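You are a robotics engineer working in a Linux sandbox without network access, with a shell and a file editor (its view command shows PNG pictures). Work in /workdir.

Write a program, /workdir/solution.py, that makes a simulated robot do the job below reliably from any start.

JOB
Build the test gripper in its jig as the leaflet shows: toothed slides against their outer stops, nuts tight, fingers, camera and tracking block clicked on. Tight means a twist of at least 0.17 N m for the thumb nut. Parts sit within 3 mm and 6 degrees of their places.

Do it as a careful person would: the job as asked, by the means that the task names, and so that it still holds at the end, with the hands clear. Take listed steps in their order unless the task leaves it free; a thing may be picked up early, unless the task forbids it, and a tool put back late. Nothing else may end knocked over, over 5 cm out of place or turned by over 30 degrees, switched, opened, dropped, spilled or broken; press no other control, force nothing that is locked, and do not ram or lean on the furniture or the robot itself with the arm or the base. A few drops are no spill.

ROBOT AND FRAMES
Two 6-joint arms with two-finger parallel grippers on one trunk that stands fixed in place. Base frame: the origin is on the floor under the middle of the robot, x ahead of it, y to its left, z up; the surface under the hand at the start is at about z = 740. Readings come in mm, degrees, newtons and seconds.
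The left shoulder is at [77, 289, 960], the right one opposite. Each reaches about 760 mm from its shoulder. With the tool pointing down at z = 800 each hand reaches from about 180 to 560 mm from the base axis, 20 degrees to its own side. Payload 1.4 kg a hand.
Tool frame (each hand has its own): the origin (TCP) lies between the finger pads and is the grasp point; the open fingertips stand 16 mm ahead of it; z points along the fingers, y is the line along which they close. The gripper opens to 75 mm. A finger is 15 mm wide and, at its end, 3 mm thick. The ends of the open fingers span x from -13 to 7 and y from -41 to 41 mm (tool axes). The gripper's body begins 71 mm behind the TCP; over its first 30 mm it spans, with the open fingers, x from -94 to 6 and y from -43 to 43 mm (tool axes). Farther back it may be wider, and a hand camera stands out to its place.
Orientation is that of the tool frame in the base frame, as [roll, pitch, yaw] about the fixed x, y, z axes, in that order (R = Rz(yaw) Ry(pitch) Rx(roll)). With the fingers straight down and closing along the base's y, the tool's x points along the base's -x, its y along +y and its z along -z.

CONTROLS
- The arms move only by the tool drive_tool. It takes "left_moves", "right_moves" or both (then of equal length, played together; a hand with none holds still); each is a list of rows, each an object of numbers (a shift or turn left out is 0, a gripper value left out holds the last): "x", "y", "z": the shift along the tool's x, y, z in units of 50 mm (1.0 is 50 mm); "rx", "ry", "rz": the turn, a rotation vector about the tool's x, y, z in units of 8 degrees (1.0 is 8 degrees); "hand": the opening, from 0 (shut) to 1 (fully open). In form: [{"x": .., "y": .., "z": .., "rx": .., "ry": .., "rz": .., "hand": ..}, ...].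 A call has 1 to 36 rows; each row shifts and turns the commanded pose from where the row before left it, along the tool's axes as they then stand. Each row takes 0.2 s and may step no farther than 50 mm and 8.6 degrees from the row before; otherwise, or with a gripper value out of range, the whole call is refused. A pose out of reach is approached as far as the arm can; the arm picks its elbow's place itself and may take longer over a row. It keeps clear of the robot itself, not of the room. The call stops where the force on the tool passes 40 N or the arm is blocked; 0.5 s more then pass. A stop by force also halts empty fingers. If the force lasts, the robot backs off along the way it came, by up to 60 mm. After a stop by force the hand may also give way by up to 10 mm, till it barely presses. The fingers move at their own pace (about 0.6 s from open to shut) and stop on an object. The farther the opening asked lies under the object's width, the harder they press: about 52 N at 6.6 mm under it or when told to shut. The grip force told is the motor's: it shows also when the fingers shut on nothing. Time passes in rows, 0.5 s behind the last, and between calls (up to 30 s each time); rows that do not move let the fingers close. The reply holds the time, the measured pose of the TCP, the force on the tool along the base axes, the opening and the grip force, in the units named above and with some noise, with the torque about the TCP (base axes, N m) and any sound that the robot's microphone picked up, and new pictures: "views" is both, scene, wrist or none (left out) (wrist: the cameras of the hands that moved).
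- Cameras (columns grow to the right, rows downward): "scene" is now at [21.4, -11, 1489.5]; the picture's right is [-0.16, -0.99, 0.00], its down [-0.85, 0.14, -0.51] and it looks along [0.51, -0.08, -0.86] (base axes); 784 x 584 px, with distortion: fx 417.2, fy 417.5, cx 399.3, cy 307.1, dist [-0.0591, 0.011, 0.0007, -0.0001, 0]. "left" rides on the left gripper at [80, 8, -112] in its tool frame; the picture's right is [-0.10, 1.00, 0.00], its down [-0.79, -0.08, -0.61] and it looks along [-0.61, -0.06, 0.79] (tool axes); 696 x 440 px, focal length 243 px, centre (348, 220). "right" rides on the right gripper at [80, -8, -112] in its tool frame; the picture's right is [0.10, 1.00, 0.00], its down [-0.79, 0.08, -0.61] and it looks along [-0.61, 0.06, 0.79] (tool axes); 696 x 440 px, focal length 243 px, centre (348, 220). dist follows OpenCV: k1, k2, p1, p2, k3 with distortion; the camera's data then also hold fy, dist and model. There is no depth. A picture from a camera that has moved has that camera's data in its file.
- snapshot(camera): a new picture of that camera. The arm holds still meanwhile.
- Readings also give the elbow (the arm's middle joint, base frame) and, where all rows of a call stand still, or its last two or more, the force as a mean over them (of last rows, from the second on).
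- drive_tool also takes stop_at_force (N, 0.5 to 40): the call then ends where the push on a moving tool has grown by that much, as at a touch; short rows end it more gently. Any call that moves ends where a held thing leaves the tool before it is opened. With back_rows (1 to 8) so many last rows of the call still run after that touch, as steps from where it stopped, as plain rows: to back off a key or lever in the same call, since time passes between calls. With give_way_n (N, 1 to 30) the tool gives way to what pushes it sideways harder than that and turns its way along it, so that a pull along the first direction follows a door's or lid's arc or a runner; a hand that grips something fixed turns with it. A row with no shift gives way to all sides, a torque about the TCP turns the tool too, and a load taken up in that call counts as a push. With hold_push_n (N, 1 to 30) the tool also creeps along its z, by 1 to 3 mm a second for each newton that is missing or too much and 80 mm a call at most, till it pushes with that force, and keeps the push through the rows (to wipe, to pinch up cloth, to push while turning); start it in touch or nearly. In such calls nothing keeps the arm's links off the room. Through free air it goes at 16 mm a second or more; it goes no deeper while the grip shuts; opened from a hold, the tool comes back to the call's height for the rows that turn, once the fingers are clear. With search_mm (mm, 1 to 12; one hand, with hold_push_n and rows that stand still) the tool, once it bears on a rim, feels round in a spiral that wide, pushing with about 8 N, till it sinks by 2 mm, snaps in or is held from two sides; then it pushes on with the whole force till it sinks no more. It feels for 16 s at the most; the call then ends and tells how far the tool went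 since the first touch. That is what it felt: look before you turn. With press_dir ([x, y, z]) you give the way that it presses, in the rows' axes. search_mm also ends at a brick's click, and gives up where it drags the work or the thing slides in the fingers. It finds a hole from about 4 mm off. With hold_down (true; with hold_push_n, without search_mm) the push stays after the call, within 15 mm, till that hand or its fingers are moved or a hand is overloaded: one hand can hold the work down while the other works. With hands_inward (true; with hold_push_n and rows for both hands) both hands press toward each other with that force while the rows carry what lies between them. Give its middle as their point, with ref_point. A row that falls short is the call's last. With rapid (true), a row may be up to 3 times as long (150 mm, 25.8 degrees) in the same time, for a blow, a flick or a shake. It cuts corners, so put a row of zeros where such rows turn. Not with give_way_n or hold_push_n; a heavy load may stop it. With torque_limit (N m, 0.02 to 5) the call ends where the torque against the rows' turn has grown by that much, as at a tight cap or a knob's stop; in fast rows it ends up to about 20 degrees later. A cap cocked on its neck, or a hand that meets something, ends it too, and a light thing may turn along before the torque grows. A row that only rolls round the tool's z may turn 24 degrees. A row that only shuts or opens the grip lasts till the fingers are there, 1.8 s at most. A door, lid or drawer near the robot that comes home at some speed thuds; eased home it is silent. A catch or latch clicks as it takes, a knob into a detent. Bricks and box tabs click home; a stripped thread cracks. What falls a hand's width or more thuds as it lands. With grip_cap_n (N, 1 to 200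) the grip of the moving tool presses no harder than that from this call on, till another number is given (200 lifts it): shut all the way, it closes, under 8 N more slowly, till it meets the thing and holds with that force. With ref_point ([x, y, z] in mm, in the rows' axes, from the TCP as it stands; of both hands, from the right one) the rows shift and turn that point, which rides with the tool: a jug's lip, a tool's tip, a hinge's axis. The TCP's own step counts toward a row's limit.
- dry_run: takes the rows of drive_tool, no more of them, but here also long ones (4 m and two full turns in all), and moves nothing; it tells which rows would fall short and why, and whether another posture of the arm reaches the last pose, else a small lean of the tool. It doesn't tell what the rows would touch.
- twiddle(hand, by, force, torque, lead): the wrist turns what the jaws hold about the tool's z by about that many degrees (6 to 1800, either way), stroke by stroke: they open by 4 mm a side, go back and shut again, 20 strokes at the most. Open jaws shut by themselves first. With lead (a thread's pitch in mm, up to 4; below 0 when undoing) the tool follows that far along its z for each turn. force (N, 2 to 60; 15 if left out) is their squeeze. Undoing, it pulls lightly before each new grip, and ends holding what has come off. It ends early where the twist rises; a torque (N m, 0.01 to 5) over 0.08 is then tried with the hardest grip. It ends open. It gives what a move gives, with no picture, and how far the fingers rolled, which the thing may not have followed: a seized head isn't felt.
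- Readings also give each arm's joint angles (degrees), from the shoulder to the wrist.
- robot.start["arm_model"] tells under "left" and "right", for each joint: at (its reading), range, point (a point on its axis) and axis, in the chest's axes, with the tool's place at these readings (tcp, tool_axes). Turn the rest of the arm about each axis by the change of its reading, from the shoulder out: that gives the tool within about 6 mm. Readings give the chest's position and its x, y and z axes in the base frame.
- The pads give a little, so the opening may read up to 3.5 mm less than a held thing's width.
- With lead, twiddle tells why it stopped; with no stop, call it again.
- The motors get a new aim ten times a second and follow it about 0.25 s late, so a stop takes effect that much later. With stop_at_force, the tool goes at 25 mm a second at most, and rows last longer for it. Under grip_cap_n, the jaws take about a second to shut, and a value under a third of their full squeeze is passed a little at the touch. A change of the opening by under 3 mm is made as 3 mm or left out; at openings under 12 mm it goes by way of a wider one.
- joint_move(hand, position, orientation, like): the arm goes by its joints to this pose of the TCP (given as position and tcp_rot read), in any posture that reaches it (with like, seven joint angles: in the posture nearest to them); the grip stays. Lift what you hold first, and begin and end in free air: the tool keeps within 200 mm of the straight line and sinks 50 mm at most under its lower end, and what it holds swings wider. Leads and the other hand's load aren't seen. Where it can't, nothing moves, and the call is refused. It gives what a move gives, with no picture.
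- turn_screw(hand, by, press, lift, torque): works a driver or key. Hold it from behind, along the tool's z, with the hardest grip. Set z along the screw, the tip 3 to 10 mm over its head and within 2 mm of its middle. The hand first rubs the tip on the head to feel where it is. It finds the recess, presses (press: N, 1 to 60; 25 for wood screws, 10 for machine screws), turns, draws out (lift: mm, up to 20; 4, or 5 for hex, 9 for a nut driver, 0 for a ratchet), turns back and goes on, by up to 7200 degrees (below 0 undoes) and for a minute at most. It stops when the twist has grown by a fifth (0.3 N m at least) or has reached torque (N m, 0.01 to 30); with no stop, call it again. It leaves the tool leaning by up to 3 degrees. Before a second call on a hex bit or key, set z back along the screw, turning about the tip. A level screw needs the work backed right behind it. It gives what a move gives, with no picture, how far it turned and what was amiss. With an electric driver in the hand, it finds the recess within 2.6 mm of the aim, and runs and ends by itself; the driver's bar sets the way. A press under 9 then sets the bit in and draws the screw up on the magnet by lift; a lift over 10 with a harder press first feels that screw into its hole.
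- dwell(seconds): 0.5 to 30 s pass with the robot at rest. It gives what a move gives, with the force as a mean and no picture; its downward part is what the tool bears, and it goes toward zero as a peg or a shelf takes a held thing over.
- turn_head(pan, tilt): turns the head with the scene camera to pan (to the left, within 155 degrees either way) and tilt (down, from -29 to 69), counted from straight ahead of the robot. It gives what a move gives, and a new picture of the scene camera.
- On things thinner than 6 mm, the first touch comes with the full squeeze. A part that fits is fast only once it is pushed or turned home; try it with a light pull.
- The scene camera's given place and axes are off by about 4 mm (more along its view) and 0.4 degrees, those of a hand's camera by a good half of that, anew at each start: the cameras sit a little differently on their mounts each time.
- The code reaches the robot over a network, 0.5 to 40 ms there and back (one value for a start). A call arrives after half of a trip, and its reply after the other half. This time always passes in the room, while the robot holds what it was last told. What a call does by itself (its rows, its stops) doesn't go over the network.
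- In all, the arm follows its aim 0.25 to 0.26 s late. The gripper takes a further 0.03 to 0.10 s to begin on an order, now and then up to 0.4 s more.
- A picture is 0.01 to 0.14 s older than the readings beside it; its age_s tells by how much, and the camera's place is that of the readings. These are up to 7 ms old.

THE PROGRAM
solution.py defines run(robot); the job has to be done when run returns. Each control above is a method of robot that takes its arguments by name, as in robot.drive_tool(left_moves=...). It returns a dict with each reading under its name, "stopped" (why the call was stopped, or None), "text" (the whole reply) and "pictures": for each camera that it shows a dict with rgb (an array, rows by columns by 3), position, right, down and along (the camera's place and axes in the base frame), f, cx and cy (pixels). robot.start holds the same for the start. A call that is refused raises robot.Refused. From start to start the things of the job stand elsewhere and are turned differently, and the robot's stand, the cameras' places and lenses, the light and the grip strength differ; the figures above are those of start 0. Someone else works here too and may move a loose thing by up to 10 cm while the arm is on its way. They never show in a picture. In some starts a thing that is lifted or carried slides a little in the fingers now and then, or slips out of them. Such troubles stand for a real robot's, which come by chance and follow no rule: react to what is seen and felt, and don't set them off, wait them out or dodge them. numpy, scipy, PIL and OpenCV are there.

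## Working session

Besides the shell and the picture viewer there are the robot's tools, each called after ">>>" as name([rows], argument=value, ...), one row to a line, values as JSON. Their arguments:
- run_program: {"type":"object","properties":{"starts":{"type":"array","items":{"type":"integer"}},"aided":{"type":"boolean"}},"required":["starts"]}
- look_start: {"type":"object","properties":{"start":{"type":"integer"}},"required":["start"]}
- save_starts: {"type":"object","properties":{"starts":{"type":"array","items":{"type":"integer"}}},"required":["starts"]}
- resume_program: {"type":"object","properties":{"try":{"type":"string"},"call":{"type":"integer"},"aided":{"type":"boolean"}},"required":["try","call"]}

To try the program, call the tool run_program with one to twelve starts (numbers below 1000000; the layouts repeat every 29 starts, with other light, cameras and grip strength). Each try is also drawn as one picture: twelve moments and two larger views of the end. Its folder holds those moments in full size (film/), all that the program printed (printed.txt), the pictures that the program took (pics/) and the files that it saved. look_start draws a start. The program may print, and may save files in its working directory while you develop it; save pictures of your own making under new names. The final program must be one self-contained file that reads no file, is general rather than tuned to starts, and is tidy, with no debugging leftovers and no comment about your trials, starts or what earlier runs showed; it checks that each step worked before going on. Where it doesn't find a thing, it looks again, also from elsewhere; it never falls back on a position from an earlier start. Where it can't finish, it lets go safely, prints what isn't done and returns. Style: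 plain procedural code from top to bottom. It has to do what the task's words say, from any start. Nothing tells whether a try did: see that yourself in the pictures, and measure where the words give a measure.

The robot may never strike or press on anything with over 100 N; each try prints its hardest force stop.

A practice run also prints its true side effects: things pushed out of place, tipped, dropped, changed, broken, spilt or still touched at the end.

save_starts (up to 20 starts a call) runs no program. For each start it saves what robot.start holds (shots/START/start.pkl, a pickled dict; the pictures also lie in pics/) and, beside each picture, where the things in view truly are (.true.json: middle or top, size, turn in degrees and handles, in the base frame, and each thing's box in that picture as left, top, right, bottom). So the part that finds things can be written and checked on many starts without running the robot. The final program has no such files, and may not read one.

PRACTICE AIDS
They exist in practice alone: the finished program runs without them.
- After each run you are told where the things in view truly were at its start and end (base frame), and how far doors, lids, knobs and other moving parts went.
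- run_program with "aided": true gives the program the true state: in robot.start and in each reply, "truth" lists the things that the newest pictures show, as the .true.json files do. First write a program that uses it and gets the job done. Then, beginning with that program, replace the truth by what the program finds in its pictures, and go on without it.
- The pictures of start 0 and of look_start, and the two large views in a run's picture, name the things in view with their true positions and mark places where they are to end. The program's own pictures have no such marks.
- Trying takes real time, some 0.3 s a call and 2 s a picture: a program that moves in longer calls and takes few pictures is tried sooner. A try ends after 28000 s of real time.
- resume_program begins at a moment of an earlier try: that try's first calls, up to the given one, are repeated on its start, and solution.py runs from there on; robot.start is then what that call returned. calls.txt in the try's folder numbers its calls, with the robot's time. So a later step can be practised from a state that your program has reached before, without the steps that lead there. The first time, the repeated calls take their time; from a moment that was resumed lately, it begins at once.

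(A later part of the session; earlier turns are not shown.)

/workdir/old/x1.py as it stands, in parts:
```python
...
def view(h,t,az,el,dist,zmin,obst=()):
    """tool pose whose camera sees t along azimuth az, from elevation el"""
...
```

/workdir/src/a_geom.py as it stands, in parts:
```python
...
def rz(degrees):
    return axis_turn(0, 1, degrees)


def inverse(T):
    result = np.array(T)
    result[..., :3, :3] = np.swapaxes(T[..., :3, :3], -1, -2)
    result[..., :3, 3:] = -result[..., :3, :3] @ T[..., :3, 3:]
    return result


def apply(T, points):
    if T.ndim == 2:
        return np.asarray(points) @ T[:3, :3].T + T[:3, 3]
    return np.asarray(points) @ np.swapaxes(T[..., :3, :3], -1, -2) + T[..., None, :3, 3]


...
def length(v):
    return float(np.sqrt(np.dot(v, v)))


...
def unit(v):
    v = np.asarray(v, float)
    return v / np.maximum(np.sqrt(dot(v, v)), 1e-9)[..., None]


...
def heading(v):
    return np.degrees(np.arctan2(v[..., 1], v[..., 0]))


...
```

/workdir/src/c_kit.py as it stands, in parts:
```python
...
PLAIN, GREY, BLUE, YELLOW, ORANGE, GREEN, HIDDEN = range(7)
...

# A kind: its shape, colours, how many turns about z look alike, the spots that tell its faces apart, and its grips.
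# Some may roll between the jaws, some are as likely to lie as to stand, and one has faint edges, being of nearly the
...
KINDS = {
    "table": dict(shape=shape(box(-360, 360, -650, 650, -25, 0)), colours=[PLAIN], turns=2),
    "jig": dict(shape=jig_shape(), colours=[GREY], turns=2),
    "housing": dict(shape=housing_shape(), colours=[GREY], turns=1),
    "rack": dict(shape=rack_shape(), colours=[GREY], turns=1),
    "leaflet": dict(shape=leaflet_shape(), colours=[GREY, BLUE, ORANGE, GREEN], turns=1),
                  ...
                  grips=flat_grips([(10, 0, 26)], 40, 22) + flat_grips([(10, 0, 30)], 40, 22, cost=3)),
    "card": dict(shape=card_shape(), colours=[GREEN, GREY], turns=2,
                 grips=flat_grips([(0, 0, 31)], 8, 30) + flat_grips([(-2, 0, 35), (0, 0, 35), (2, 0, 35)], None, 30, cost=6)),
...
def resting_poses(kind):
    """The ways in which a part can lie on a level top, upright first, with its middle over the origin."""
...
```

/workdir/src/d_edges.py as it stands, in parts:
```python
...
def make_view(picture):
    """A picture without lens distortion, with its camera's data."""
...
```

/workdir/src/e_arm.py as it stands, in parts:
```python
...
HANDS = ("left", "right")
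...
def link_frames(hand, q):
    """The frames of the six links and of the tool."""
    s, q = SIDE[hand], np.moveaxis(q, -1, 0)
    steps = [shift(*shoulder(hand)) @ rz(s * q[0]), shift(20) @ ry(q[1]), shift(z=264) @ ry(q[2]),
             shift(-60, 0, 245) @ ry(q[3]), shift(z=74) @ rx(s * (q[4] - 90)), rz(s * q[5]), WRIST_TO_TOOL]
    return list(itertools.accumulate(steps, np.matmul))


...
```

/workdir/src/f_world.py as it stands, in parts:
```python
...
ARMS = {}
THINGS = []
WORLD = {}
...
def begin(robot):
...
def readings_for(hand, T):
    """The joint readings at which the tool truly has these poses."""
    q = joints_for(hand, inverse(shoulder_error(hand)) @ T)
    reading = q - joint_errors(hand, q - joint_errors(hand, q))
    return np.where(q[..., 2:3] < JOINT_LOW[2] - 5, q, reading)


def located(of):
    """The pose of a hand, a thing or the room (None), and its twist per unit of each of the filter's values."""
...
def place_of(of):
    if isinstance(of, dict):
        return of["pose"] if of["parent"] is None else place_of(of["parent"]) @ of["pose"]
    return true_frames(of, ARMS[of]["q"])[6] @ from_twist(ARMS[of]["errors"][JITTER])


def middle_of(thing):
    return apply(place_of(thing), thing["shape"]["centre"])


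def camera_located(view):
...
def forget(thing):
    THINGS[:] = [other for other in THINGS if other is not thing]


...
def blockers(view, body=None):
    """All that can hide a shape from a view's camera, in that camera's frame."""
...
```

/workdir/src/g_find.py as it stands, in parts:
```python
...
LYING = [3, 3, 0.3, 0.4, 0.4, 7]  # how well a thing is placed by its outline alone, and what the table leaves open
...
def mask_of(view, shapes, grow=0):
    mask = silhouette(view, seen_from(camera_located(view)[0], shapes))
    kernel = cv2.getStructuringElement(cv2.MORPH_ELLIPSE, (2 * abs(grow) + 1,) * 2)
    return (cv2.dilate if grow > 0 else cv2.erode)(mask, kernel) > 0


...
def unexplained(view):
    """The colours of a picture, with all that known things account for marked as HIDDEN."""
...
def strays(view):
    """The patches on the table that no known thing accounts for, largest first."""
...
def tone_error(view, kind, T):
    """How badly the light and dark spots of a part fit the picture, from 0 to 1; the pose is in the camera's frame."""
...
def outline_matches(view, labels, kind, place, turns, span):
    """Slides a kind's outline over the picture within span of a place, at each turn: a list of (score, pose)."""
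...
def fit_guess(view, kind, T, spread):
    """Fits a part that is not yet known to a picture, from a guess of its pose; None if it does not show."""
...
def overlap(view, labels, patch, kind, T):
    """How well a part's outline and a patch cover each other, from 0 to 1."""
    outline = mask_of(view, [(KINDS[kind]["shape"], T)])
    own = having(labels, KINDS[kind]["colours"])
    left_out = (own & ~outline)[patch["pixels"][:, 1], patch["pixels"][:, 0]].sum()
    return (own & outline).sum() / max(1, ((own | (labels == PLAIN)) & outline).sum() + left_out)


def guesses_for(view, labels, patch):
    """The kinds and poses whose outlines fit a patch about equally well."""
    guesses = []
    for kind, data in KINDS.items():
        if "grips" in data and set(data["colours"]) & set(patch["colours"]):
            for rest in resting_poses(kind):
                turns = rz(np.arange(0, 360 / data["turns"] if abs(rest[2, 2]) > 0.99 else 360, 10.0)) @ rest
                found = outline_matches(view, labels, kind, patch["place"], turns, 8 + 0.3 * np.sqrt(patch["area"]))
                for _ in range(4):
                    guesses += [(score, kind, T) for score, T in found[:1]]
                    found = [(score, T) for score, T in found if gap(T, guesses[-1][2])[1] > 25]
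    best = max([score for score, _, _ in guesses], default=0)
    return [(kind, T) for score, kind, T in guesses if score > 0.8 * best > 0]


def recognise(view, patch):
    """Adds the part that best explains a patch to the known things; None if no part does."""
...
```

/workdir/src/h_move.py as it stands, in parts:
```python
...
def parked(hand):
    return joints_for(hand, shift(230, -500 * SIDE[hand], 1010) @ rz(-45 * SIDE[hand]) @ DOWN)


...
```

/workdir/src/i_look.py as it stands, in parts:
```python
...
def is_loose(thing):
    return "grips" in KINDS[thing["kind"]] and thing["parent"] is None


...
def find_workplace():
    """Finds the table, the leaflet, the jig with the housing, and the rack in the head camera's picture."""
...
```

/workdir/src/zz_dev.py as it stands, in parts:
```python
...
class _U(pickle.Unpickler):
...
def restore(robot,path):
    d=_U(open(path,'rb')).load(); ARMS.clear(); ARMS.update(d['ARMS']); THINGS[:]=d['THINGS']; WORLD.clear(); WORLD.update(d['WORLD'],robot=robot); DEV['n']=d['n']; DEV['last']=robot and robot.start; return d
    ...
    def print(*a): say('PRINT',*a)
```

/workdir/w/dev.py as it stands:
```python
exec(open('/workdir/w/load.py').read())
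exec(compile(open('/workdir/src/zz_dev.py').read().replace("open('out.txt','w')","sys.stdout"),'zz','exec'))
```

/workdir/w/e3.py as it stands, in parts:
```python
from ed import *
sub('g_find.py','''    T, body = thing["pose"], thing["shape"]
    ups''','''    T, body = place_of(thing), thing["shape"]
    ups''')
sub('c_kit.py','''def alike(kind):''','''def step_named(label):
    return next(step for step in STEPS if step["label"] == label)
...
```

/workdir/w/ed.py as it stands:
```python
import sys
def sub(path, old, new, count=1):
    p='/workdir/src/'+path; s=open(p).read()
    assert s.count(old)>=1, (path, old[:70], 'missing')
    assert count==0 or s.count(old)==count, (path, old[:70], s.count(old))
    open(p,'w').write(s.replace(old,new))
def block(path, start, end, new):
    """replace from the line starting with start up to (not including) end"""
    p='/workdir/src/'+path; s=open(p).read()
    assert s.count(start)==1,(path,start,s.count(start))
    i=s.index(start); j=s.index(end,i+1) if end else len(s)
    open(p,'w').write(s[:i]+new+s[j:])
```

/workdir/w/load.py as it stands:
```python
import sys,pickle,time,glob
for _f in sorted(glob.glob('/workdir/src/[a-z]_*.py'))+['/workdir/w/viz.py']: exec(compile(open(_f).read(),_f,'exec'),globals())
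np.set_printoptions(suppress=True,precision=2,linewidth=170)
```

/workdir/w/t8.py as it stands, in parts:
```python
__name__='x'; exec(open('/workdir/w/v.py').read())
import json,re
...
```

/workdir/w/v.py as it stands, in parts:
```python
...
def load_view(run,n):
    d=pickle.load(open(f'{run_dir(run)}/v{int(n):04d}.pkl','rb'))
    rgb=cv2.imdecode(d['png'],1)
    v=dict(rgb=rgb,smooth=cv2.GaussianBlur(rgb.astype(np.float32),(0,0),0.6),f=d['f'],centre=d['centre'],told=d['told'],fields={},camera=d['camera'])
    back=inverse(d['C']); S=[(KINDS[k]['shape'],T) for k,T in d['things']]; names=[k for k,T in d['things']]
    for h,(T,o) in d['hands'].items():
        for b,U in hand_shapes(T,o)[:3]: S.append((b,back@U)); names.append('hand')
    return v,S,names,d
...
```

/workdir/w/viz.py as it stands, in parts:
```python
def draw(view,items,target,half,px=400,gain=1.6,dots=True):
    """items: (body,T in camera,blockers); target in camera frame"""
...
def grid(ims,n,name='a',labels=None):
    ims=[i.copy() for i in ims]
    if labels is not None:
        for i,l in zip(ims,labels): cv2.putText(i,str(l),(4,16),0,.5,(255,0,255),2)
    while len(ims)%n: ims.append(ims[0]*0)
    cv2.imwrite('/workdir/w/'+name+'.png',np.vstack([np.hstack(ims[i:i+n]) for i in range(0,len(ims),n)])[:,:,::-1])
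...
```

```bash
cd /workdir; ls runs/049_start13/pics | sed -n 5,16p; cat runs/049_start13/pics/*_scene.json | head -c 900; sed -n 1,60p src/d_edges.py
```

```text
000_scene.json
000_scene.png
004_scene.json
004_scene.png
005_scene.json
005_scene.png
006_scene.json
006_scene.png
007_scene.json
007_scene.png
008_scene.json
008_scene.png
{"position": [24.4, -10.8, 1492.8], "right": [-0.1525, -0.9883, 0.0], "down": [-0.8237, 0.1271, -0.5526], "along": [0.5461, -0.0843, -0.8335], "f": 349.0, "cx": 399.3, "cy": 307.1, "fy": 349.2, "dist": [-0.0591, 0.011, 0.0007, -0.0001, 0], "model": "radial", "age_s": 0.033}{"position": [24.6, -0.1, 1492.1], "right": [-0.001, -1.0, 0.0], "down": [-0.8391, 0.0008, -0.5439], "along": [0.5439, -0.0005, -0.8391], "f": 349.0, "cx": 399.3, "cy": 307.1, "fy": 349.2, "dist": [-0.0591, 0.011, 0.0007, -0.0001, 0], "model": "radial", "age_s": 0.046}{"position": [24.6, -0.1, 1492.1], "right": [-0.0009, -1.0, 0.0], "down": [-0.8391, 0.0008, -0.5439], "along": [0.5439, -0.0005, -0.8391], "f": 349.0, "cx": 399.3, "cy": 307.1, "fy": 349.2, "dist": [-0.0591, 0.011, 0.0007, -0.0001, 0], "model": "radial", "age_s": 0.019}{"position": [24.1, 8.6, 1492.1], "right": [0.1218, -0.9926, 0.0], "down": [-0.8329, -0# ---------------------------------------------------------------------------
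# Fitting shapes to the edges in a picture; poses here are in the camera's frame
# ---------------------------------------------------------------------------

OUTLINE_DOUBT = 0.25  # pixels by which blur may swell or shrink an outline


def make_view(picture):
    """A picture without lens distortion, with its camera's data."""
    rgb = np.ascontiguousarray(picture["rgb"])
    f, centre = float(picture["f"]), np.array([picture["cx"], picture["cy"]], float)
    if "dist" in picture:
        lens = np.array([[f, 0, centre[0]], [0, picture.get("fy", f), centre[1]], [0, 0, 1]])
        ideal = np.array([[f, 0, centre[0]], [0, f, centre[1]], [0, 0, 1]])
        maps = cv2.initUndistortRectifyMap(lens, np.array(picture["dist"], float), None, ideal,
                                           rgb.shape[1::-1], cv2.CV_32FC1)
        rgb = cv2.remap(rgb, maps[0], maps[1], cv2.INTER_CUBIC, borderMode=cv2.BORDER_REPLICATE)
    axes = Rotation.from_matrix(np.c_[picture["right"], picture["down"], picture["along"]]).as_matrix()
    return dict(rgb=rgb, smooth=cv2.GaussianBlur(rgb.astype(np.float32), (0, 0), 0.6), f=f, centre=centre - 0.5,
                told=pose(axes, picture["position"]), fields={})


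def project(view, points):
    return points[..., :2] / np.maximum(points[..., 2:], 1e-3) * view["f"] + view["centre"]


def in_picture(view, pixels, border=3):
    height, width = view["rgb"].shape[:2]
    return ((pixels >= border) & (pixels <= np.array([width, height]) - 1 - border)).all(-1)


def sample(image, pixels):
    flat = pixels.reshape(len(pixels), -1, 2).astype(np.float32)
    values = cv2.remap(image, flat, None, cv2.INTER_LINEAR, borderMode=cv2.BORDER_REPLICATE)
    return values.reshape(pixels.shape[:-1] + image.shape[2:])


def silhouette(view, shapes, size=None):
    """The mask of a list of (shape, pose)."""
    mask = np.zeros(size or view["rgb"].shape[:2], np.uint8)
    for points in (apply(T, hull) for body, T in shapes for hull in body["hulls"]):
        ahead, behind = points[points[:, 2] > 10], points[points[:, 2] <= 10]
        if len(ahead) and len(behind):
            reach = behind - ahead[:, None]
            cuts = ahead[:, None] + reach * (10 - ahead[:, None, 2:]) / reach[..., 2:]
            ahead = np.vstack([ahead, cuts.reshape(-1, 3)])
        if len(ahead):
            cv2.fillConvexPoly(mask, cv2.convexHull((16 * project(view, ahead)).astype(np.int32)), 1, shift=4)
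    return mask


def hidden(points, blockers, grow):
    """Which points lie behind one of the blockers, a list of (shape, pose)."""
    result = np.zeros(len(points), bool)
    rays = unit(points)
    for body, T in blockers:
        aside = cross(rays, apply(T, body["centre"]))
        near = np.flatnonzero((dot(aside, aside) < (body["reach"] + 3) ** 2) & ~result)
        if len(near):
            back = inverse(T)
```

```bash
cd /workdir; cat > w/t3.py <<'EOF'
"""t3.py RUNDIR pic : find_workplace offline on a saved scene picture"""
exec(open('/workdir/w/dev.py').read())
import json
from PIL import Image
def load_pic(d,n):
    p=json.load(open(f'{d}/pics/{n:03d}_scene.json')); p['rgb']=np.array(Image.open(f'{d}/pics/{n:03d}_scene.png').convert('RGB')); return p
class R: pass
def setup():
    r=R(); r.start={}
    for h in HANDS:
        T=link_frames(h,parked(h))[6]
        r.start.update({h+'_position':T[:3,3],h+'_tcp_rot':Rotation.from_matrix(T[:3,:3]).as_euler('xyz',degrees=True),h+'_grip_width':75.,h+'_grasp_force':0.,h+'_ft_force':[0,0,0]})
    begin(r)
_fl=fit_located
def fit_located(view,body,where,extra=0.0):
    f=_fl(view,body,where,extra)
    k=next((k for k in KINDS if KINDS[k]['shape'] is body),None)
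    if VERB: print('  fit',k,f and (round(f['met'],2),round(f['surprise'],1),f['twist'].round(1)),where[0][:3,3].round(),round(heading(where[0][:3,0])))
    return f
VERB=True
if __name__=='__main__':
  for a in sys.argv[1:]:
    d,n=a.split(':'); pic=load_pic('runs/'+d,int(n)); setup()
    snapshot=lambda c: dict(make_view(pic),camera=c)
    print(a)
    try: find_workplace()
    except Trouble as e: print('TROUBLE',e)
    v=snapshot('scene')
    S=blockers(v); C=inverse(camera_located(v)[0])
    im=v['rgb'].copy()
    for t in THINGS:
        m=mask_of(v,[(t['shape'],place_of(t))]).astype(np.uint8)
        cs,_=cv2.findContours(m,cv2.RETR_EXTERNAL,cv2.CHAIN_APPROX_NONE); cv2.drawContours(im,cs,-1,(255,0,0),1)
    Image.fromarray(im[60:480,100:700]).resize((1500,1050),Image.BICUBIC).save(f'/workdir/w/s_{d[-2:]}.png')
EOF
python3 w/t3.py 049_start13:5 049_start15:5
```

```text
049_start13:5
  fit table (0.62, 4.5, array([ 36.6, -70.7,   7.9,  -0.1,  -0.2,  -0.2])) [630.   0. 740.] 0
  fit leaflet (0.76, 1.7, array([-0.4, -4.3,  7.9, -0.9, -0.4, -0.2])) [770.  42. 740.] -92
  fit housing (0.67, 0.3, array([ 1.6, -1.4, -0.3,  0.1, -0. , -2.3])) [554. -70. 740.] -88
  fit jig (0.6, 0.1, array([-0.4, -0.8,  0.4,  0. ,  0. , -0.1])) [553. -71. 740.] -90
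  fit rack (0.32, 0.1, array([ 1.8,  1.4,  0.3,  0. ,  0.1, -0.6])) [ 626. -326.  740.] -92
TROUBLE the rack was not found
049_start15:5
  fit table (0.7, 2.6, array([-20.5,  84. ,   1.7,   0.1,   0.1,   0.1])) [630.   0. 740.] 0
  fit leaflet (0.8, 1.2, array([ 6.6, -2.5,  0. , -0.3, -1. , -1.9])) [769.  54. 740.] -96
  fit housing (0.75, 0.3, array([-0.4, -0.7, -0.5,  0.1, -0.3,  1.8])) [492.  84. 740.] -92
  fit jig (0.71, 0.4, array([-0.3,  1.5, -1.1, -0.2, -0.3,  0.3])) [491.  84. 740.] -90
  fit rack (0.49, 0.8, array([-2.7, -1.8, -0.1,  0.1,  0.1, -3.5])) [ 563. -169.  740.] -88
```

```bash
cd /workdir; python3 w/t3.py 049_start15:4 | head -4; sed -n 108,150p runs/049_start14/out.txt | cut -c1-170
```

```text
049_start15:4
  fit table (0.7, 2.6, array([-20.5,  83.9,   1.7,   0.1,   0.1,   0.1])) [630.   0. 740.] 0
  fit leaflet (0.8, 1.1, array([ 6.4, -2.4,  0.1, -0.3, -1. , -1.9])) [768.  53. 740.] -96
  fit housing (0.75, 0.3, array([-0.4, -0.8, -0.4,  0.1, -0.2,  1.8])) [492.  84. 740.] -92
[100 t230 r243] driver card plan right chain 2 cost 5.4 w 8 26 26 grip [ 0.  0. 31.] tcp [-0.   -3.72 33.1 ] lean 40 q [ 48.  45.  97.   7.  64. -34.]
[103 t238 r246]   look right fing68 card54 tip71 rack!30 hous68 jig?22 [3.08, 3.12] 
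[105 t241 r248]   look right hous71 jig?30 rack35 fing66 card73 tip85 [3.65, 3.59] 
[105 t241 r248]   at grasp: miss [ 3.    0.46 -0.72  0.4   0.54  0.24] lag [ 0.18 -0.16 -0.26  0.59  0.26  0.31]
[107 t245 r250]   look right fing65 card71 tip86 rack?41 hous74 jig?22 [3.35, 3.6] 
[107 t245 r250]   at grasp: miss [ 0.57  0.28 -1.12  0.19  0.42 -0.13] lag [ 0.19 -0.21 -0.36  0.9   0.35  0.25]
[108 t246 r250]   width 7.1 8 52.3 [-0.06  0.11  0.55 -0.24 -0.    0.08]
[110 t248 r252]   look right hous71 rack46 fing68 card62 tip85 
[110 t248 r252]   in hand True [ 0.52  1.09 -0.26  0.44 -0.83 -0.16] [0.28 0.84 0.49 0.82 0.47 0.48]
[113 t254 r257]   look right hous61 jig68 deck74 card74 tip86 nut79 
[117 t260 r261]   look right hous53 jig68 deck71 card!1 tip82 nut78 [3.55, 3.54] GONE ['card']
[117 t260 r261]   set down False [ 0.2   1.83  0.12  0.51 -0.1   0.21]
[117 t260 r261] PRINT Trouble: no way was found to take the driver card.
[120 t267 r265]   look scene  
[122 t271 r267]   look left hous63 jig74 deck67 fing87 tip86 nut76 
[122 t271 r269]   recognise [355. 105. 750.] 906 [1 3 5] -> None 2.0
[124 t274 r272]   look left hous64 jig63 serv63 fing85 tip85 nut73 
[124 t274 r273]   recognise [354. 104. 750.] 1076 [1 3 5] -> None 1.7
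[127 t284 r278]   look right card!25 tip78 fing78 came47 rack?44 [2.56, 2.71] GONE ['card']
[129 t289 r280]   look scene  
[131 t292 r282]   look left  
[131 t292 r284]   recognise [305. 694. 750.] 889 [1] -> None 2.0
[133 t295 r285]   look left  
[135 t299 r288]   look left  
[135 t299 r290]   recognise [344. 710. 750.] 2307 [1] -> None 2.2
[137 t301 r291]   look left  
[139 t306 r294]   look left hous61 jig55 serv69 fing83 tip72 nut78 
[139 t306 r296]   recognise [358. 111. 750.] 1026 [1 3 5] -> None 2.1
[141 t311 r300]   look left  
[141 t311 r302]   recognise [571. 519. 750.] 8229 [1 3] -> None 2.2
[143 t316 r305]   look left  
[145 t318 r306]   look left  
[145 t318 r309]   recognise [304. 705. 750.] 705 [1] -> None 2.6
[147 t325 r312]   look left hous73 jig67 deck80 fing91 tip82 nut81 nut72 
[147 t325 r314]   recognise [354. 108. 750.] 1117 [1 3 5] -> None 2.1
[149 t331 r317]   look left deck81 bloc77 
[149 t331 r319]   recognise [567. 516. 750.] 8389 [1 3] -> None 2.3
[151 t336 r321]   look left  
[151 t336 r324]   recognise [303. 693. 750.] 735 [1] -> None 2.5
[153 t338 r326]   look left  
[156 t345 r329]   look right hous65 jig?23 rack48 fing72 came65 [2.75, 2.73] 
[156 t345 r330]   recognise [ 479. -170.  750.] 1103 [3] -> ('slide', array([ 0., -0.,  1.])) 0.5
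[156 t345 r330] PRINT Trouble: the driver card was not found.
```

```bash
cd /workdir; cat > w/rec.py <<'EOF'
"""rec.py RUN ck view x y [kind-to-forget]: recognise offline on a saved view"""
exec(open('/workdir/w/dev.py').read())
def run_dir(run):
    a=str(run).split('_'); return sorted(glob.glob(f'/workdir/runs/{int(a[0]):03d}_start'+(a[1] if len(a)>1 else '*')))[0]
_cl=camera_located
def camera_located(view):
    return (view['C'],located(None)[1]) if 'C' in view else _cl(view)
def set_view(run,ck,n):
    restore(None,f'{run_dir(run)}/ck_s{ck}.pkl'); WORLD.setdefault('handled',set())
    d=pickle.load(open(f'{run_dir(run)}/v{int(n):04d}.pkl','rb')); rgb=cv2.imdecode(d['png'],1)
    for h,(T,o) in d['hands'].items(): ARMS[h]['q']=readings_for(h,T); ARMS[h]['opening']=o
    return dict(rgb=rgb,smooth=cv2.GaussianBlur(rgb.astype(np.float32),(0,0),0.6),f=d['f'],centre=d['centre'],told=d['told'],fields={},camera=d['camera'],C=d['C'])
if __name__=='__main__':
    run,ck,x,y=sys.argv[1],sys.argv[2],float(sys.argv[3]),float(sys.argv[4]); ims=[]; ns=sys.argv[5:]
    for n in ns:
        v=set_view(run,ck,n)
        for t in list(THINGS):
            if is_loose(t) and length(middle_of(t)[:2]-[x,y])<25: forget(t)
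        WORLD['handled']=set(os.environ.get('H','').split())
        patch=min(strays(v),key=lambda p:length(p['place'][:2]-[x,y])); labels=unexplained(v); fits=[]
        for kind,T in guesses_for(v,labels,patch):
            f=fit_guess(v,kind,T,LYING)
            if f:
                f['ov']=overlap(v,labels,patch,kind,f['place']); f['te']=tone_error(v,kind,f['pose']); f['m2']=f['merit']+f['ov']-1.5*f['te']; fits.append(f)
        fits.sort(key=lambda f:-f['m2'])
        for f in fits[:5]: print(n,f['kind'],f['place'][2,:3].round(2),f"met {f['met']:.2f} merit {f['merit']:.2f} ov {f['ov']:.2f} te {f['te']:.2f} len {f['length']:.0f} -> {f['m2']:.2f}")
        recognise(v,patch)
        c=apply(inverse(v['C']),patch['place']); items=[(KINDS[f['kind']]['shape'],f['pose'],[]) for f in fits[:1]]
        half=float(os.environ.get('HALF',40)); ims.append((draw(v,items,c,half,380,dots=False),draw(v,items,c,half,380)))
    grid([a for a,b in ims]+[b for a,b in ims],len(ns),'a',ns+ns)
EOF
H=card python3 w/rec.py 49_14 1 355 107 122 124 139 147
```

```text
122 card [-0. -0.  1.] met 0.23 merit 0.22 ov 0.62 te 0.10 len 153 -> 0.69
122 card [ 0.  0. -1.] met 0.26 merit 0.24 ov 0.58 te 0.10 len 112 -> 0.67
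[98 t0 r2]   recognise [355. 105. 750.] 904 [1 3 5] -> None 0.9
124 card [-0.  0. -1.] met 0.38 merit 0.35 ov 0.60 te 0.10 len 112 -> 0.80
124 card [-0.  0.  1.] met 0.38 merit 0.33 ov 0.58 te 0.10 len 153 -> 0.76
[98 t0 r4]   recognise [354. 104. 750.] 1075 [1 3 5] -> None 0.9
[98 t0 r5]   recognise [357. 111. 750.] 1025 [1 3 5] -> None 0.8
147 card [ 0.  0. -1.] met 0.38 merit 0.35 ov 0.64 te 0.10 len 112 -> 0.84
147 card [0. 0. 1.] met 0.38 merit 0.34 ov 0.59 te 0.10 len 153 -> 0.78
[98 t0 r7]   recognise [354. 109. 750.] 1111 [1 3 5] -> None 0.9
```

View /workdir/w/a.png

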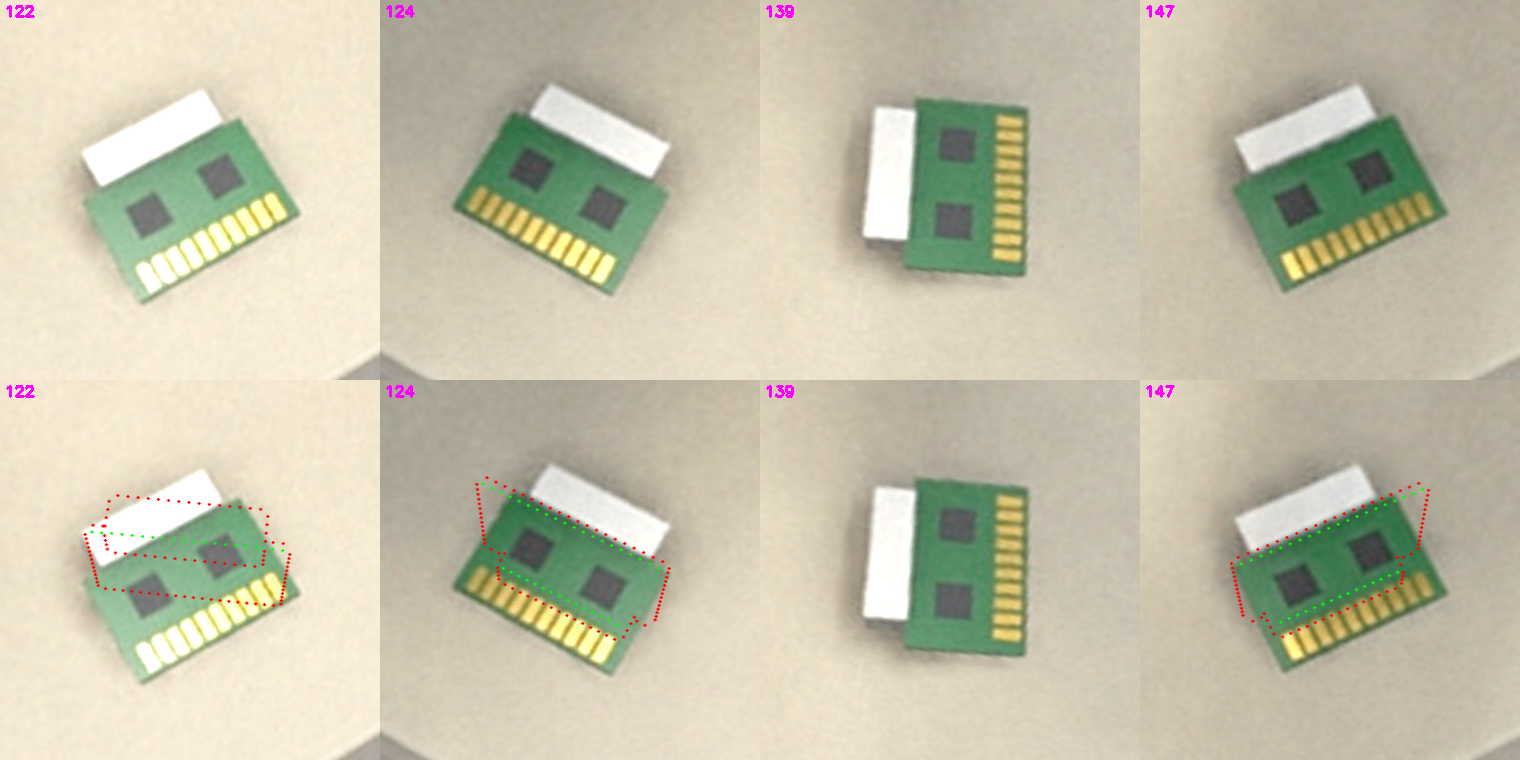

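```bash
cd /workdir/w && python3 - <<'EOF'
from ed import *
sub('c_kit.py','colours=[GREEN, GREY], turns=2,','colours=[GREEN, GREY, YELLOW], turns=2,')
sub('g_find.py','''if "grips" in data and set(data["colours"]) & set(patch["colours"]):''','''if "grips" in data and data["colours"][0] in patch["colours"]:''')
sub('c_kit.py','its shape, colours, how','its shape, colours (the main one first), how')
EOF
cd /workdir; H=card python3 w/rec.py 49_14 1 355 107 122 124 139 147; cat > w/t4.py <<'EOF'
exec(open('/workdir/w/v.py').read().split("if __name__")[0])
import os
best={1:[],-1:[]}
for run in ['49_12','49_13','49_15','49_16','49_17','49_18','49_19','47_0','47_2','47_3']:
    d=run_dir(run)
    for f in sorted(glob.glob(d+'/v0[01]*.pkl')):
        x=pickle.load(open(f,'rb'))
        if x['camera']=='scene': continue
        for k,T in x['things']:
            if k=='card' and (x['C']@T)[2,2]>0.9 and (x['C']@T)[2,3]>755:
                eye=inverse(T)[:3,3]-[0,0,15]; s=unit(eye)[0]
                side=int(np.sign(s*np.sign((x['C']@T)[1,0])))
                best[side].append((abs(s)/length(eye),run,int(f[-8:-4]),(x['C']@T)[:3,0].round(1)))
ims=[];names=[]
for side in (1,-1):
    seen=set()
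    for sc,run,n,ax in sorted(best[side],key=lambda t:-t[0]):
        if run in seen or len(seen)==4: continue
        seen.add(run); v,S,nm,d=load_view(run,n); T=S[nm.index('card')][1]
        ims.append(draw(v,[],apply(T,np.array([0,0,17.])),35,370,dots=False)); names.append(f'{side} {run} {n}')
grid(ims,4,'b',names)
EOF
python3 w/t4.py
```

```text
122 card [ 0. -0.  1.] met 0.25 merit 0.25 ov 0.59 te 0.10 len 153 -> 0.69
[98 t0 r2]   recognise [355. 105. 750.] 904 [1 3 5] -> None 0.9
[98 t0 r4]   recognise [354. 104. 750.] 1075 [1 3 5] -> None 0.9
[98 t0 r6]   recognise [357. 111. 750.] 1025 [1 3 5] -> None 0.9
[98 t0 r7]   recognise [354. 109. 750.] 1111 [1 3 5] -> None 0.9
```

View /workdir/w/b.png

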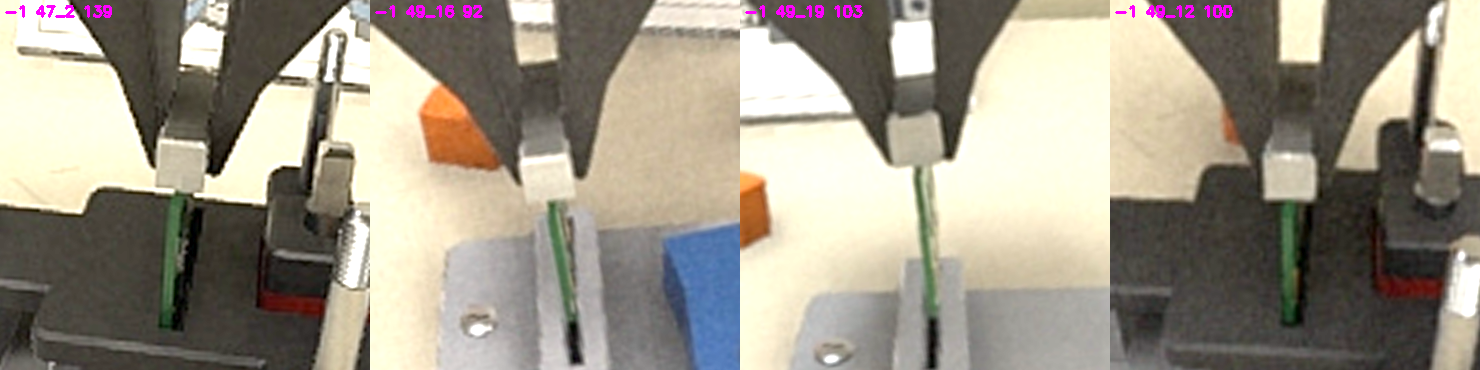

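```bash
cd /workdir; sed -i 's/\[2,3\]>755/[2,3]>742/' w/t4.py; python3 w/t4.py; cat > w/t5.py <<'EOF'
exec(open('/workdir/w/rec.py').read().split("if __name__")[0])
v=set_view('49_14',1,139)
patch=min(strays(v),key=lambda p:length(p['place'][:2]-[355,107])); labels=unexplained(v)
for kind,data in KINDS.items():
    if "grips" in data and data["colours"][0] in patch["colours"]:
        for rest in resting_poses(kind):
            turns = rz(np.arange(0, 360 / data["turns"] if abs(rest[2, 2]) > 0.99 else 360, 10.0)) @ rest
            found = outline_matches(v, labels, kind, patch["place"], turns, 8 + 0.3 * np.sqrt(patch["area"]))
            f=fit_guess(v,kind,found[0][1],LYING)
            print(kind,rest[2,:3].round(1),round(found[0][0]),f and (round(f['met'],2),round(f['merit'],2),round(overlap(v,labels,patch,kind,f['place']),2)))
p=patch['pixels']; a=p.min(0)-15; b=p.max(0)+15
pal=np.array([[230,220,200],[120,120,120],[0,0,255],[255,255,0],[255,120,0],[0,160,0],[0,0,0]],np.uint8)
im=np.hstack([v['rgb'][a[1]:b[1],a[0]:b[0]],pal[labels[a[1]:b[1],a[0]:b[0]]]])
cv2.imwrite('/workdir/w/a.png',cv2.resize(im[...,::-1],None,fx=6,fy=6,interpolation=cv2.INTER_NEAREST))
EOF
python3 w/t5.py
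```

```text
servo [0. 0. 1.] -340 (0.27, 0.25, 0.27)
servo [0. 1. 0.] -662 (0.27, 0.24, 0.22)
servo [ 0. -1.  0.] -669 (0.22, 0.18, 0.26)
servo [1. 0. 0.] -332 (0.24, 0.23, 0.32)
servo [-1.  0.  0.] -260 (0.29, 0.26, 0.07)
servo [-0.5  0.  -0.8] -346 (0.44, 0.43, 0.39)
card [0. 0. 1.] 1178 (0.36, 0.36, 0.5)
card [-1.   0.   0.1] 1786 None
card [ 0.  0. -1.] 1118 (0.4, 0.4, 0.49)
pinion [0. 0. 1.] 218 (0.34, 0.32, 0.19)
pinion [ 0.6  0.6 -0.5] 309 (0.24, 0.22, 0.59)
pinion [ 0.2 -0.8 -0.5] 306 (0.25, 0.23, 0.65)
pinion [-0.8  0.2 -0.5] 307 (0.26, 0.24, 0.66)
pinion [ 0.  0. -1.] 214 (0.27, 0.26, 0.52)
slide [0. 0. 1.] -287 (0.53, 0.51, 0.24)
slide [ 0.   0.7 -0.7] -146 (0.32, 0.3, 0.02)
slide [ 0.4 -0.9  0. ] -114 (0.28, 0.27, 0.36)
slide [-1.   0.  -0.2] 180 (0.26, 0.22, 0.02)
cover [0. 0. 1.] -3086 (0.07, 0.06, 0.32)
cover [ 0.  0. -1.] -3195 (0.1, 0.08, 0.28)
nut [0. 0. 1.] 258 (0.43, 0.42, 0.43)
nut [ 0.  0. -1.] 260 (0.22, 0.2, 0.38)
nut [-0.6  0.6  0.6] 274 (0.31, 0.28, 0.49)
nut [ 0.7 -0.7  0. ] 352 (0.37, 0.35, 0.09)
block [0. 0. 1.] 431 (0.54, 0.51, 0.16)
block [ 0.  0. -1.] 431 (0.65, 0.62, 0.17)
block [-1.  0.  0.] 436 (0.78, 0.76, 0.16)
block [0. 1. 0.] 436 (0.78, 0.76, 0.16)
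block [ 0. -1.  0.] 436 (0.78, 0.76, 0.16)
block [1. 0. 0.] 436 (0.78, 0.76, 0.16)
camera [0. 0. 1.] 435 (0.48, 0.45, 0.17)
camera [0. 1. 0.] 448 (0.64, 0.61, 0.12)
camera [ 0.  0. -1.] 433 (0.5, 0.48, 0.24)
camera [ 0.4  0.4 -0.8] 444 (0.5, 0.49, 0.62)
```

View /workdir/w/b.png

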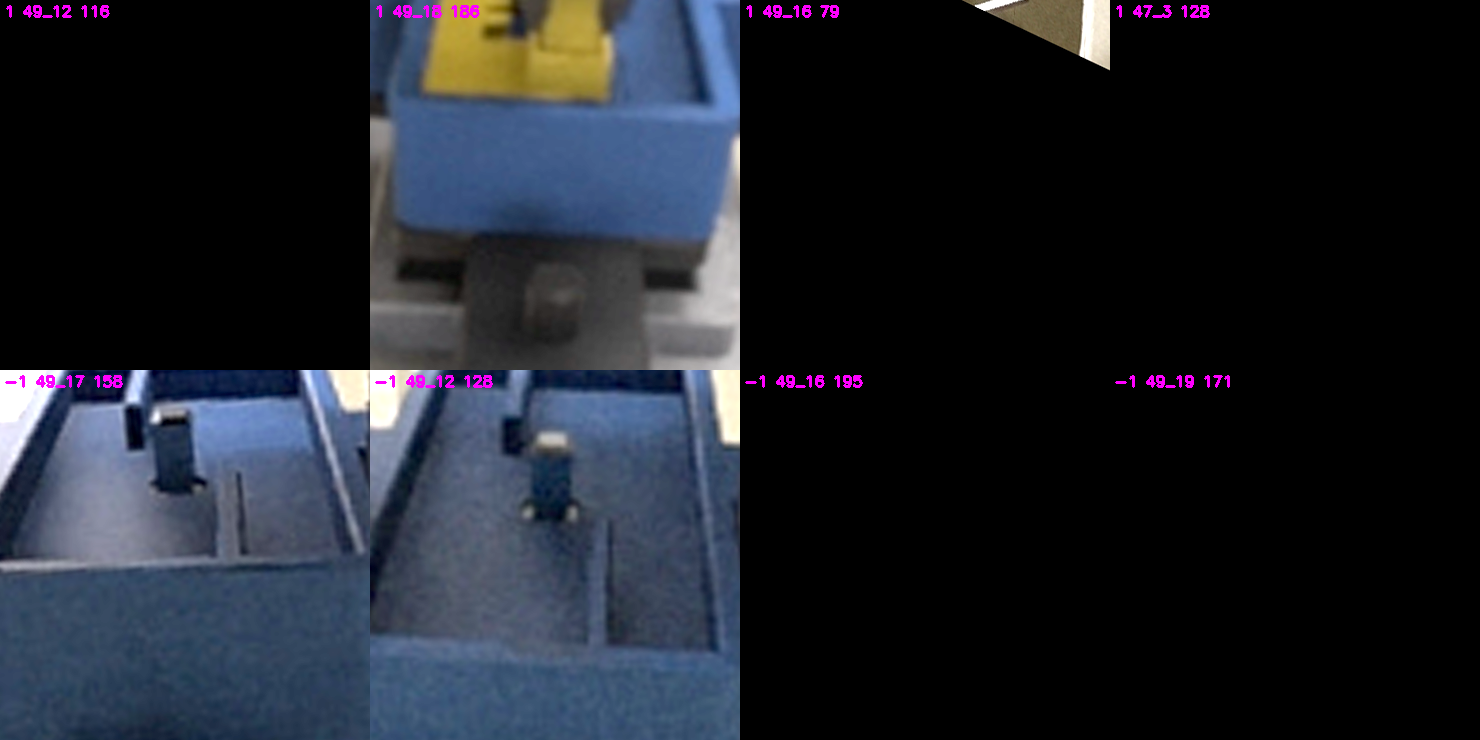

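View /workdir/w/a.png

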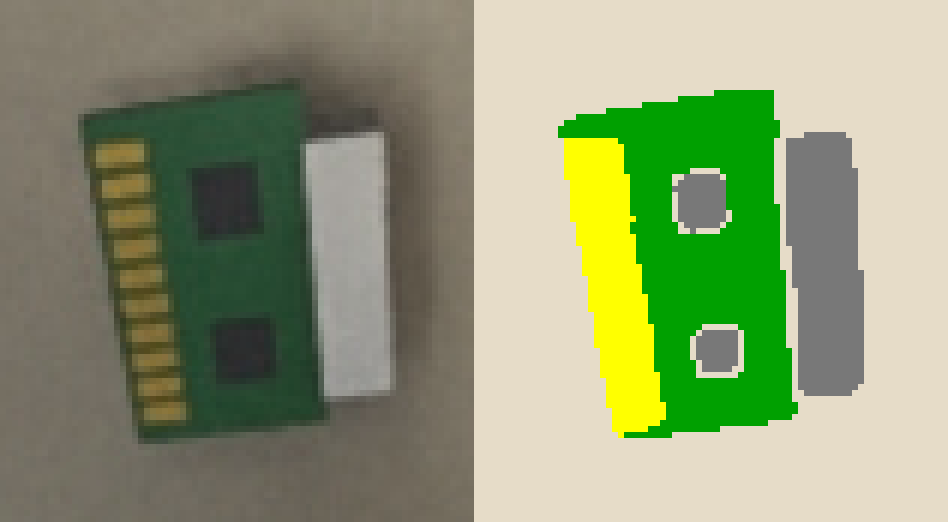

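```bash
cd /workdir; sed -n 60,187p src/d_edges.py; cat > w/t4.py <<'EOF'
exec(open('/workdir/w/v.py').read().split("if __name__")[0])
ims=[];names=[]
for run in ['49_12','49_13','49_15','49_16','49_17','49_18','49_19','47_0']:
    d=run_dir(run); n=int([l for l in open(d+'/out.txt') if 'CHECKPOINT s0 ' in l][0].split()[-1])
    v,S,nm,x=load_view(run,n); T=S[nm.index('card')][1]
    ims.append(draw(v,[],apply(T,np.array([0,0,17.])),35,370,dots=False)); names.append(f'{run} {n}')
grid(ims,4,'b',names)
EOF
python3 w/t4.py
```

```text
            back = inverse(T)
            normals, offsets = body["planes"][..., :3], body["planes"][..., 3:] + grow
            rate = normals @ (back[:3, :3] @ points[near].T) + 1e-12
            t = (offsets - normals @ back[:3, 3:]) / rate
            enter, leave = np.where(rate < 0, t, 0).max(1), np.where(rate > 0, t, 1).min(1)
            result[near] = (np.maximum(enter, 0) < np.minimum(leave, 1)).any(0)
    return result


def visible_edges(view, body, T, blockers):
    """The edges that the camera sees: rows of point, tangent, outward normal (body frame) and an outline flag."""
    e = body["edges"]
    axis, tangent, first, second, radius, kind = e[:, 0:3], e[:, 3:6], e[:, 6:9], e[:, 9:12], e[:, 12:13], e[:, 13]
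    middle = unit(first + second)
    sight = unit(inverse(T)[:3, 3] - axis - radius * middle)
    a, b = dot(first, sight), dot(second, sight)
    outline = (a > 0) != (b > 0)
    across = unit(cross(tangent, sight))
    across *= np.where(dot(across, middle) < 0, -1, 1)[:, None]
    points = axis + radius * np.where(outline[:, None], across, middle)
    seen = apply(T, points)
    keep = (outline | (np.minimum(a, b) > 0.12) & (kind != SMOOTH)) & (np.abs(dot(tangent, sight)) < 0.97)
    index = np.flatnonzero(keep & (seen[:, 2] > 15) & in_picture(view, project(view, seen)))
    lifted_off = apply(T, points[index] + 0.3 * sight[index] + 0.3 * middle[index])
    index = index[~hidden(lifted_off, [(body, T)], -0.45) & ~hidden(lifted_off, blockers, 0.0)]
    return np.c_[points, tangent, across, outline][index]


def edge_lines(view, T, edges):
    """Pixels of edge points, the edges' outward normals in the picture, and how these pixels move with a twist."""
    seen = apply(T, edges[:, :3])
    pixels = project(view, seen)
    along = unit(project(view, apply(T, edges[:, :3] + 0.1 * edges[:, 3:6])) - pixels)
    normals = np.c_[along[:, 1], -along[:, 0]]
    side = dot(normals, project(view, apply(T, edges[:, :3] + 0.1 * edges[:, 6:9])) - pixels)
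    normals *= np.where(side < 0, -1, 1)[:, None]
    pull = (np.c_[normals, -dot(normals, seen[:, :2]) / seen[:, 2]] * (view["f"] / seen[:, 2:])) @ T[:3, :3]
    return pixels, normals, np.c_[pull, np.radians(cross(edges[:, :3], pull))]


def find_edges(view, pixels, normals, span):
    """Offsets along the normals to the likeliest edges within span pixels, and how distinct these are (0 to 1)."""
    steps = np.arange(-np.ceil(span) - 1, np.ceil(span) + 1.1, 0.5)
    along = np.c_[-normals[:, 1], normals[:, 0]]
    line = pixels[:, None] + steps[None, :, None] * normals[:, None]
    profile = sum(sample(view["smooth"], line + k * along[:, None]) for k in (-1.2, 0, 1.2)) / 3
    slope = np.linalg.norm(profile[:, 2:] - profile[:, :-2], axis=2)
    level = profile.mean((1, 2))[:, None]
    left, mid, right = slope[:, :-2], slope[:, 1:-1], slope[:, 2:]
    distinct = mid ** 2 / (mid ** 2 + (5 + 0.06 * level) ** 2)
    merit = np.where((mid >= left) & (mid > right), distinct * mid ** 0.35 * np.exp(-(steps[2:-2] / span) ** 2), 0)
    rows, best = np.arange(len(pixels)), merit.argmax(1)
    left, mid, right = left[rows, best], mid[rows, best], right[rows, best]
    fine = 0.25 * (left - right) / np.minimum(left - 2 * mid + right, -1e-6)
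    return steps[2:-2][best] + np.clip(fine, -0.3, 0.3), np.where(merit[rows, best] > 0, distinct[rows, best], 0)


def edge_evidence(view, T, edges, span):
    """What the picture says about a twist of the body: information matrix, gradient and the share of edges met."""
    pixels, normals, rates = edge_lines(view, T, edges)
    offsets, distinct = find_edges(view, pixels, normals, span)
    weight = distinct * (0.5 + 0.5 * edges[:, 9]) / (1 + (offsets / (0.4 * span)) ** 2) ** 2
    met = np.average(distinct * np.exp(-(offsets / 1.1) ** 2), weights=0.5 + 0.5 * edges[:, 9])
    weight *= min(1.0, 0.25 * EDGE_STEP * view["f"] / length(T[:3, 3])) / (0.35 + 0.25 * span) ** 2
    rates = np.c_[rates, edges[:, 9]]
    H, g = rates.T @ (rates * weight[:, None]), rates.T @ (weight * offsets)
    swelling = H[:6, 6] / (H[6, 6] + 1 / OUTLINE_DOUBT ** 2)
    return H[:6, :6] - np.outer(swelling, H[6, :6]), g[:6] - swelling * g[6], met


def edge_field(view, blur):
    """Per pixel: edge strength times the cosine and sine of twice the edge normal's angle."""
    if blur not in view["fields"]:
        image = cv2.GaussianBlur(view["rgb"].astype(np.float32), (0, 0), max(0.8, 0.4 * blur))
        gx, gy = (cv2.Sobel(image, cv2.CV_32F, *d, scale=0.125 * max(1.0, 0.5 * blur)) for d in ((1, 0), (0, 1)))
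        xx, yy, xy = dot(gx, gx), dot(gy, gy), dot(gx, gy)
        scale = xx + yy + (4 + 0.08 * image.mean(2)) ** 2
        view["fields"][blur] = cv2.GaussianBlur(np.dstack([(xx - yy) / scale, 2 * xy / scale]), (0, 0), 0.6 * blur)
    return view["fields"][blur]


def likely_twists(view, T, edges, cov):
    """Twists within their covariance at which the edges roughly fit the picture, found from coarse to fine."""
    edges = edges[thinned(len(edges), 120)]
    _, n, rates = edge_lines(view, T, edges)
    doubled = np.c_[n[:, 0] ** 2 - n[:, 1] ** 2, 2 * n[:, 0] * n[:, 1]]
    root = np.linalg.cholesky(cov)
    _, sizes, ways = np.linalg.svd(rates @ root / np.sqrt(len(edges)), full_matrices=False)
    chance, best, spread = np.random.default_rng(0), np.zeros((1, 6)), np.full(6, 1.5)
    for blur, finer in ((6, 3), (3, 1.5), (1.5, 0)):
        if sizes[0] > 0.9 and (finer == 0 or np.prod(1 + 4 * sizes / finer) > 1500):
            draws = np.repeat(best, 1800 // len(best), 0)
            draws = np.vstack([best, draws + chance.normal(size=draws.shape) * spread * (sizes > 0.3 * blur)])
            pixels = project(view, apply(T @ from_twists(draws @ ways @ root.T), edges[:, :3]))
            scores = (dot(sample(edge_field(view, blur), pixels), doubled) * in_picture(view, pixels, 0)).mean(1)
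            scores -= 0.003 * dot(draws, draws)
            kept = []
            for _ in range(6 if finer else 3):
                kept.append(scores.argmax())
                scores[np.linalg.norm((draws - draws[kept[-1]]) * sizes, axis=1) < 1.2 * blur] = -np.inf
            best, spread = draws[np.unique(kept)], np.minimum(1.0, 0.5 * blur / np.maximum(sizes, 1e-6))
    return best @ ways @ root.T


def fit_edges(view, body, T, cov, blockers):
    """The twist, within its covariance, that best lays a body's edges on the picture's; None if too few show."""
    edges = visible_edges(view, body, T, blockers)
    if len(edges) < 10:
        return None
    cov = cov + 1e-6 * np.eye(6)
    prior = np.linalg.inv(cov)

    def settle(twist, edges, spans):
        for span in spans:
            H, g, met = edge_evidence(view, T @ from_twist(twist), edges, span)
            g = g + H @ twist
            twist = np.linalg.solve(H + prior, g)
        surprise = twist @ prior @ twist
        return dict(twist=twist, H=H, g=g, met=met, surprise=surprise, length=(1 + edges[:, 9]).sum(),
                    merit=met - 0.004 * surprise)

    some = edges[thinned(len(edges), 200)]
    rough = max((settle(twist, some, (4, 3, 2.5, 2, 2)) for twist in likely_twists(view, T, edges, cov)),
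                key=lambda fit: fit["merit"])
    edges = visible_edges(view, body, T @ from_twist(rough["twist"]), blockers)
    return settle(rough["twist"], edges, (2, 2, 1.5, 1.5)) if len(edges) >= 10 else None
```

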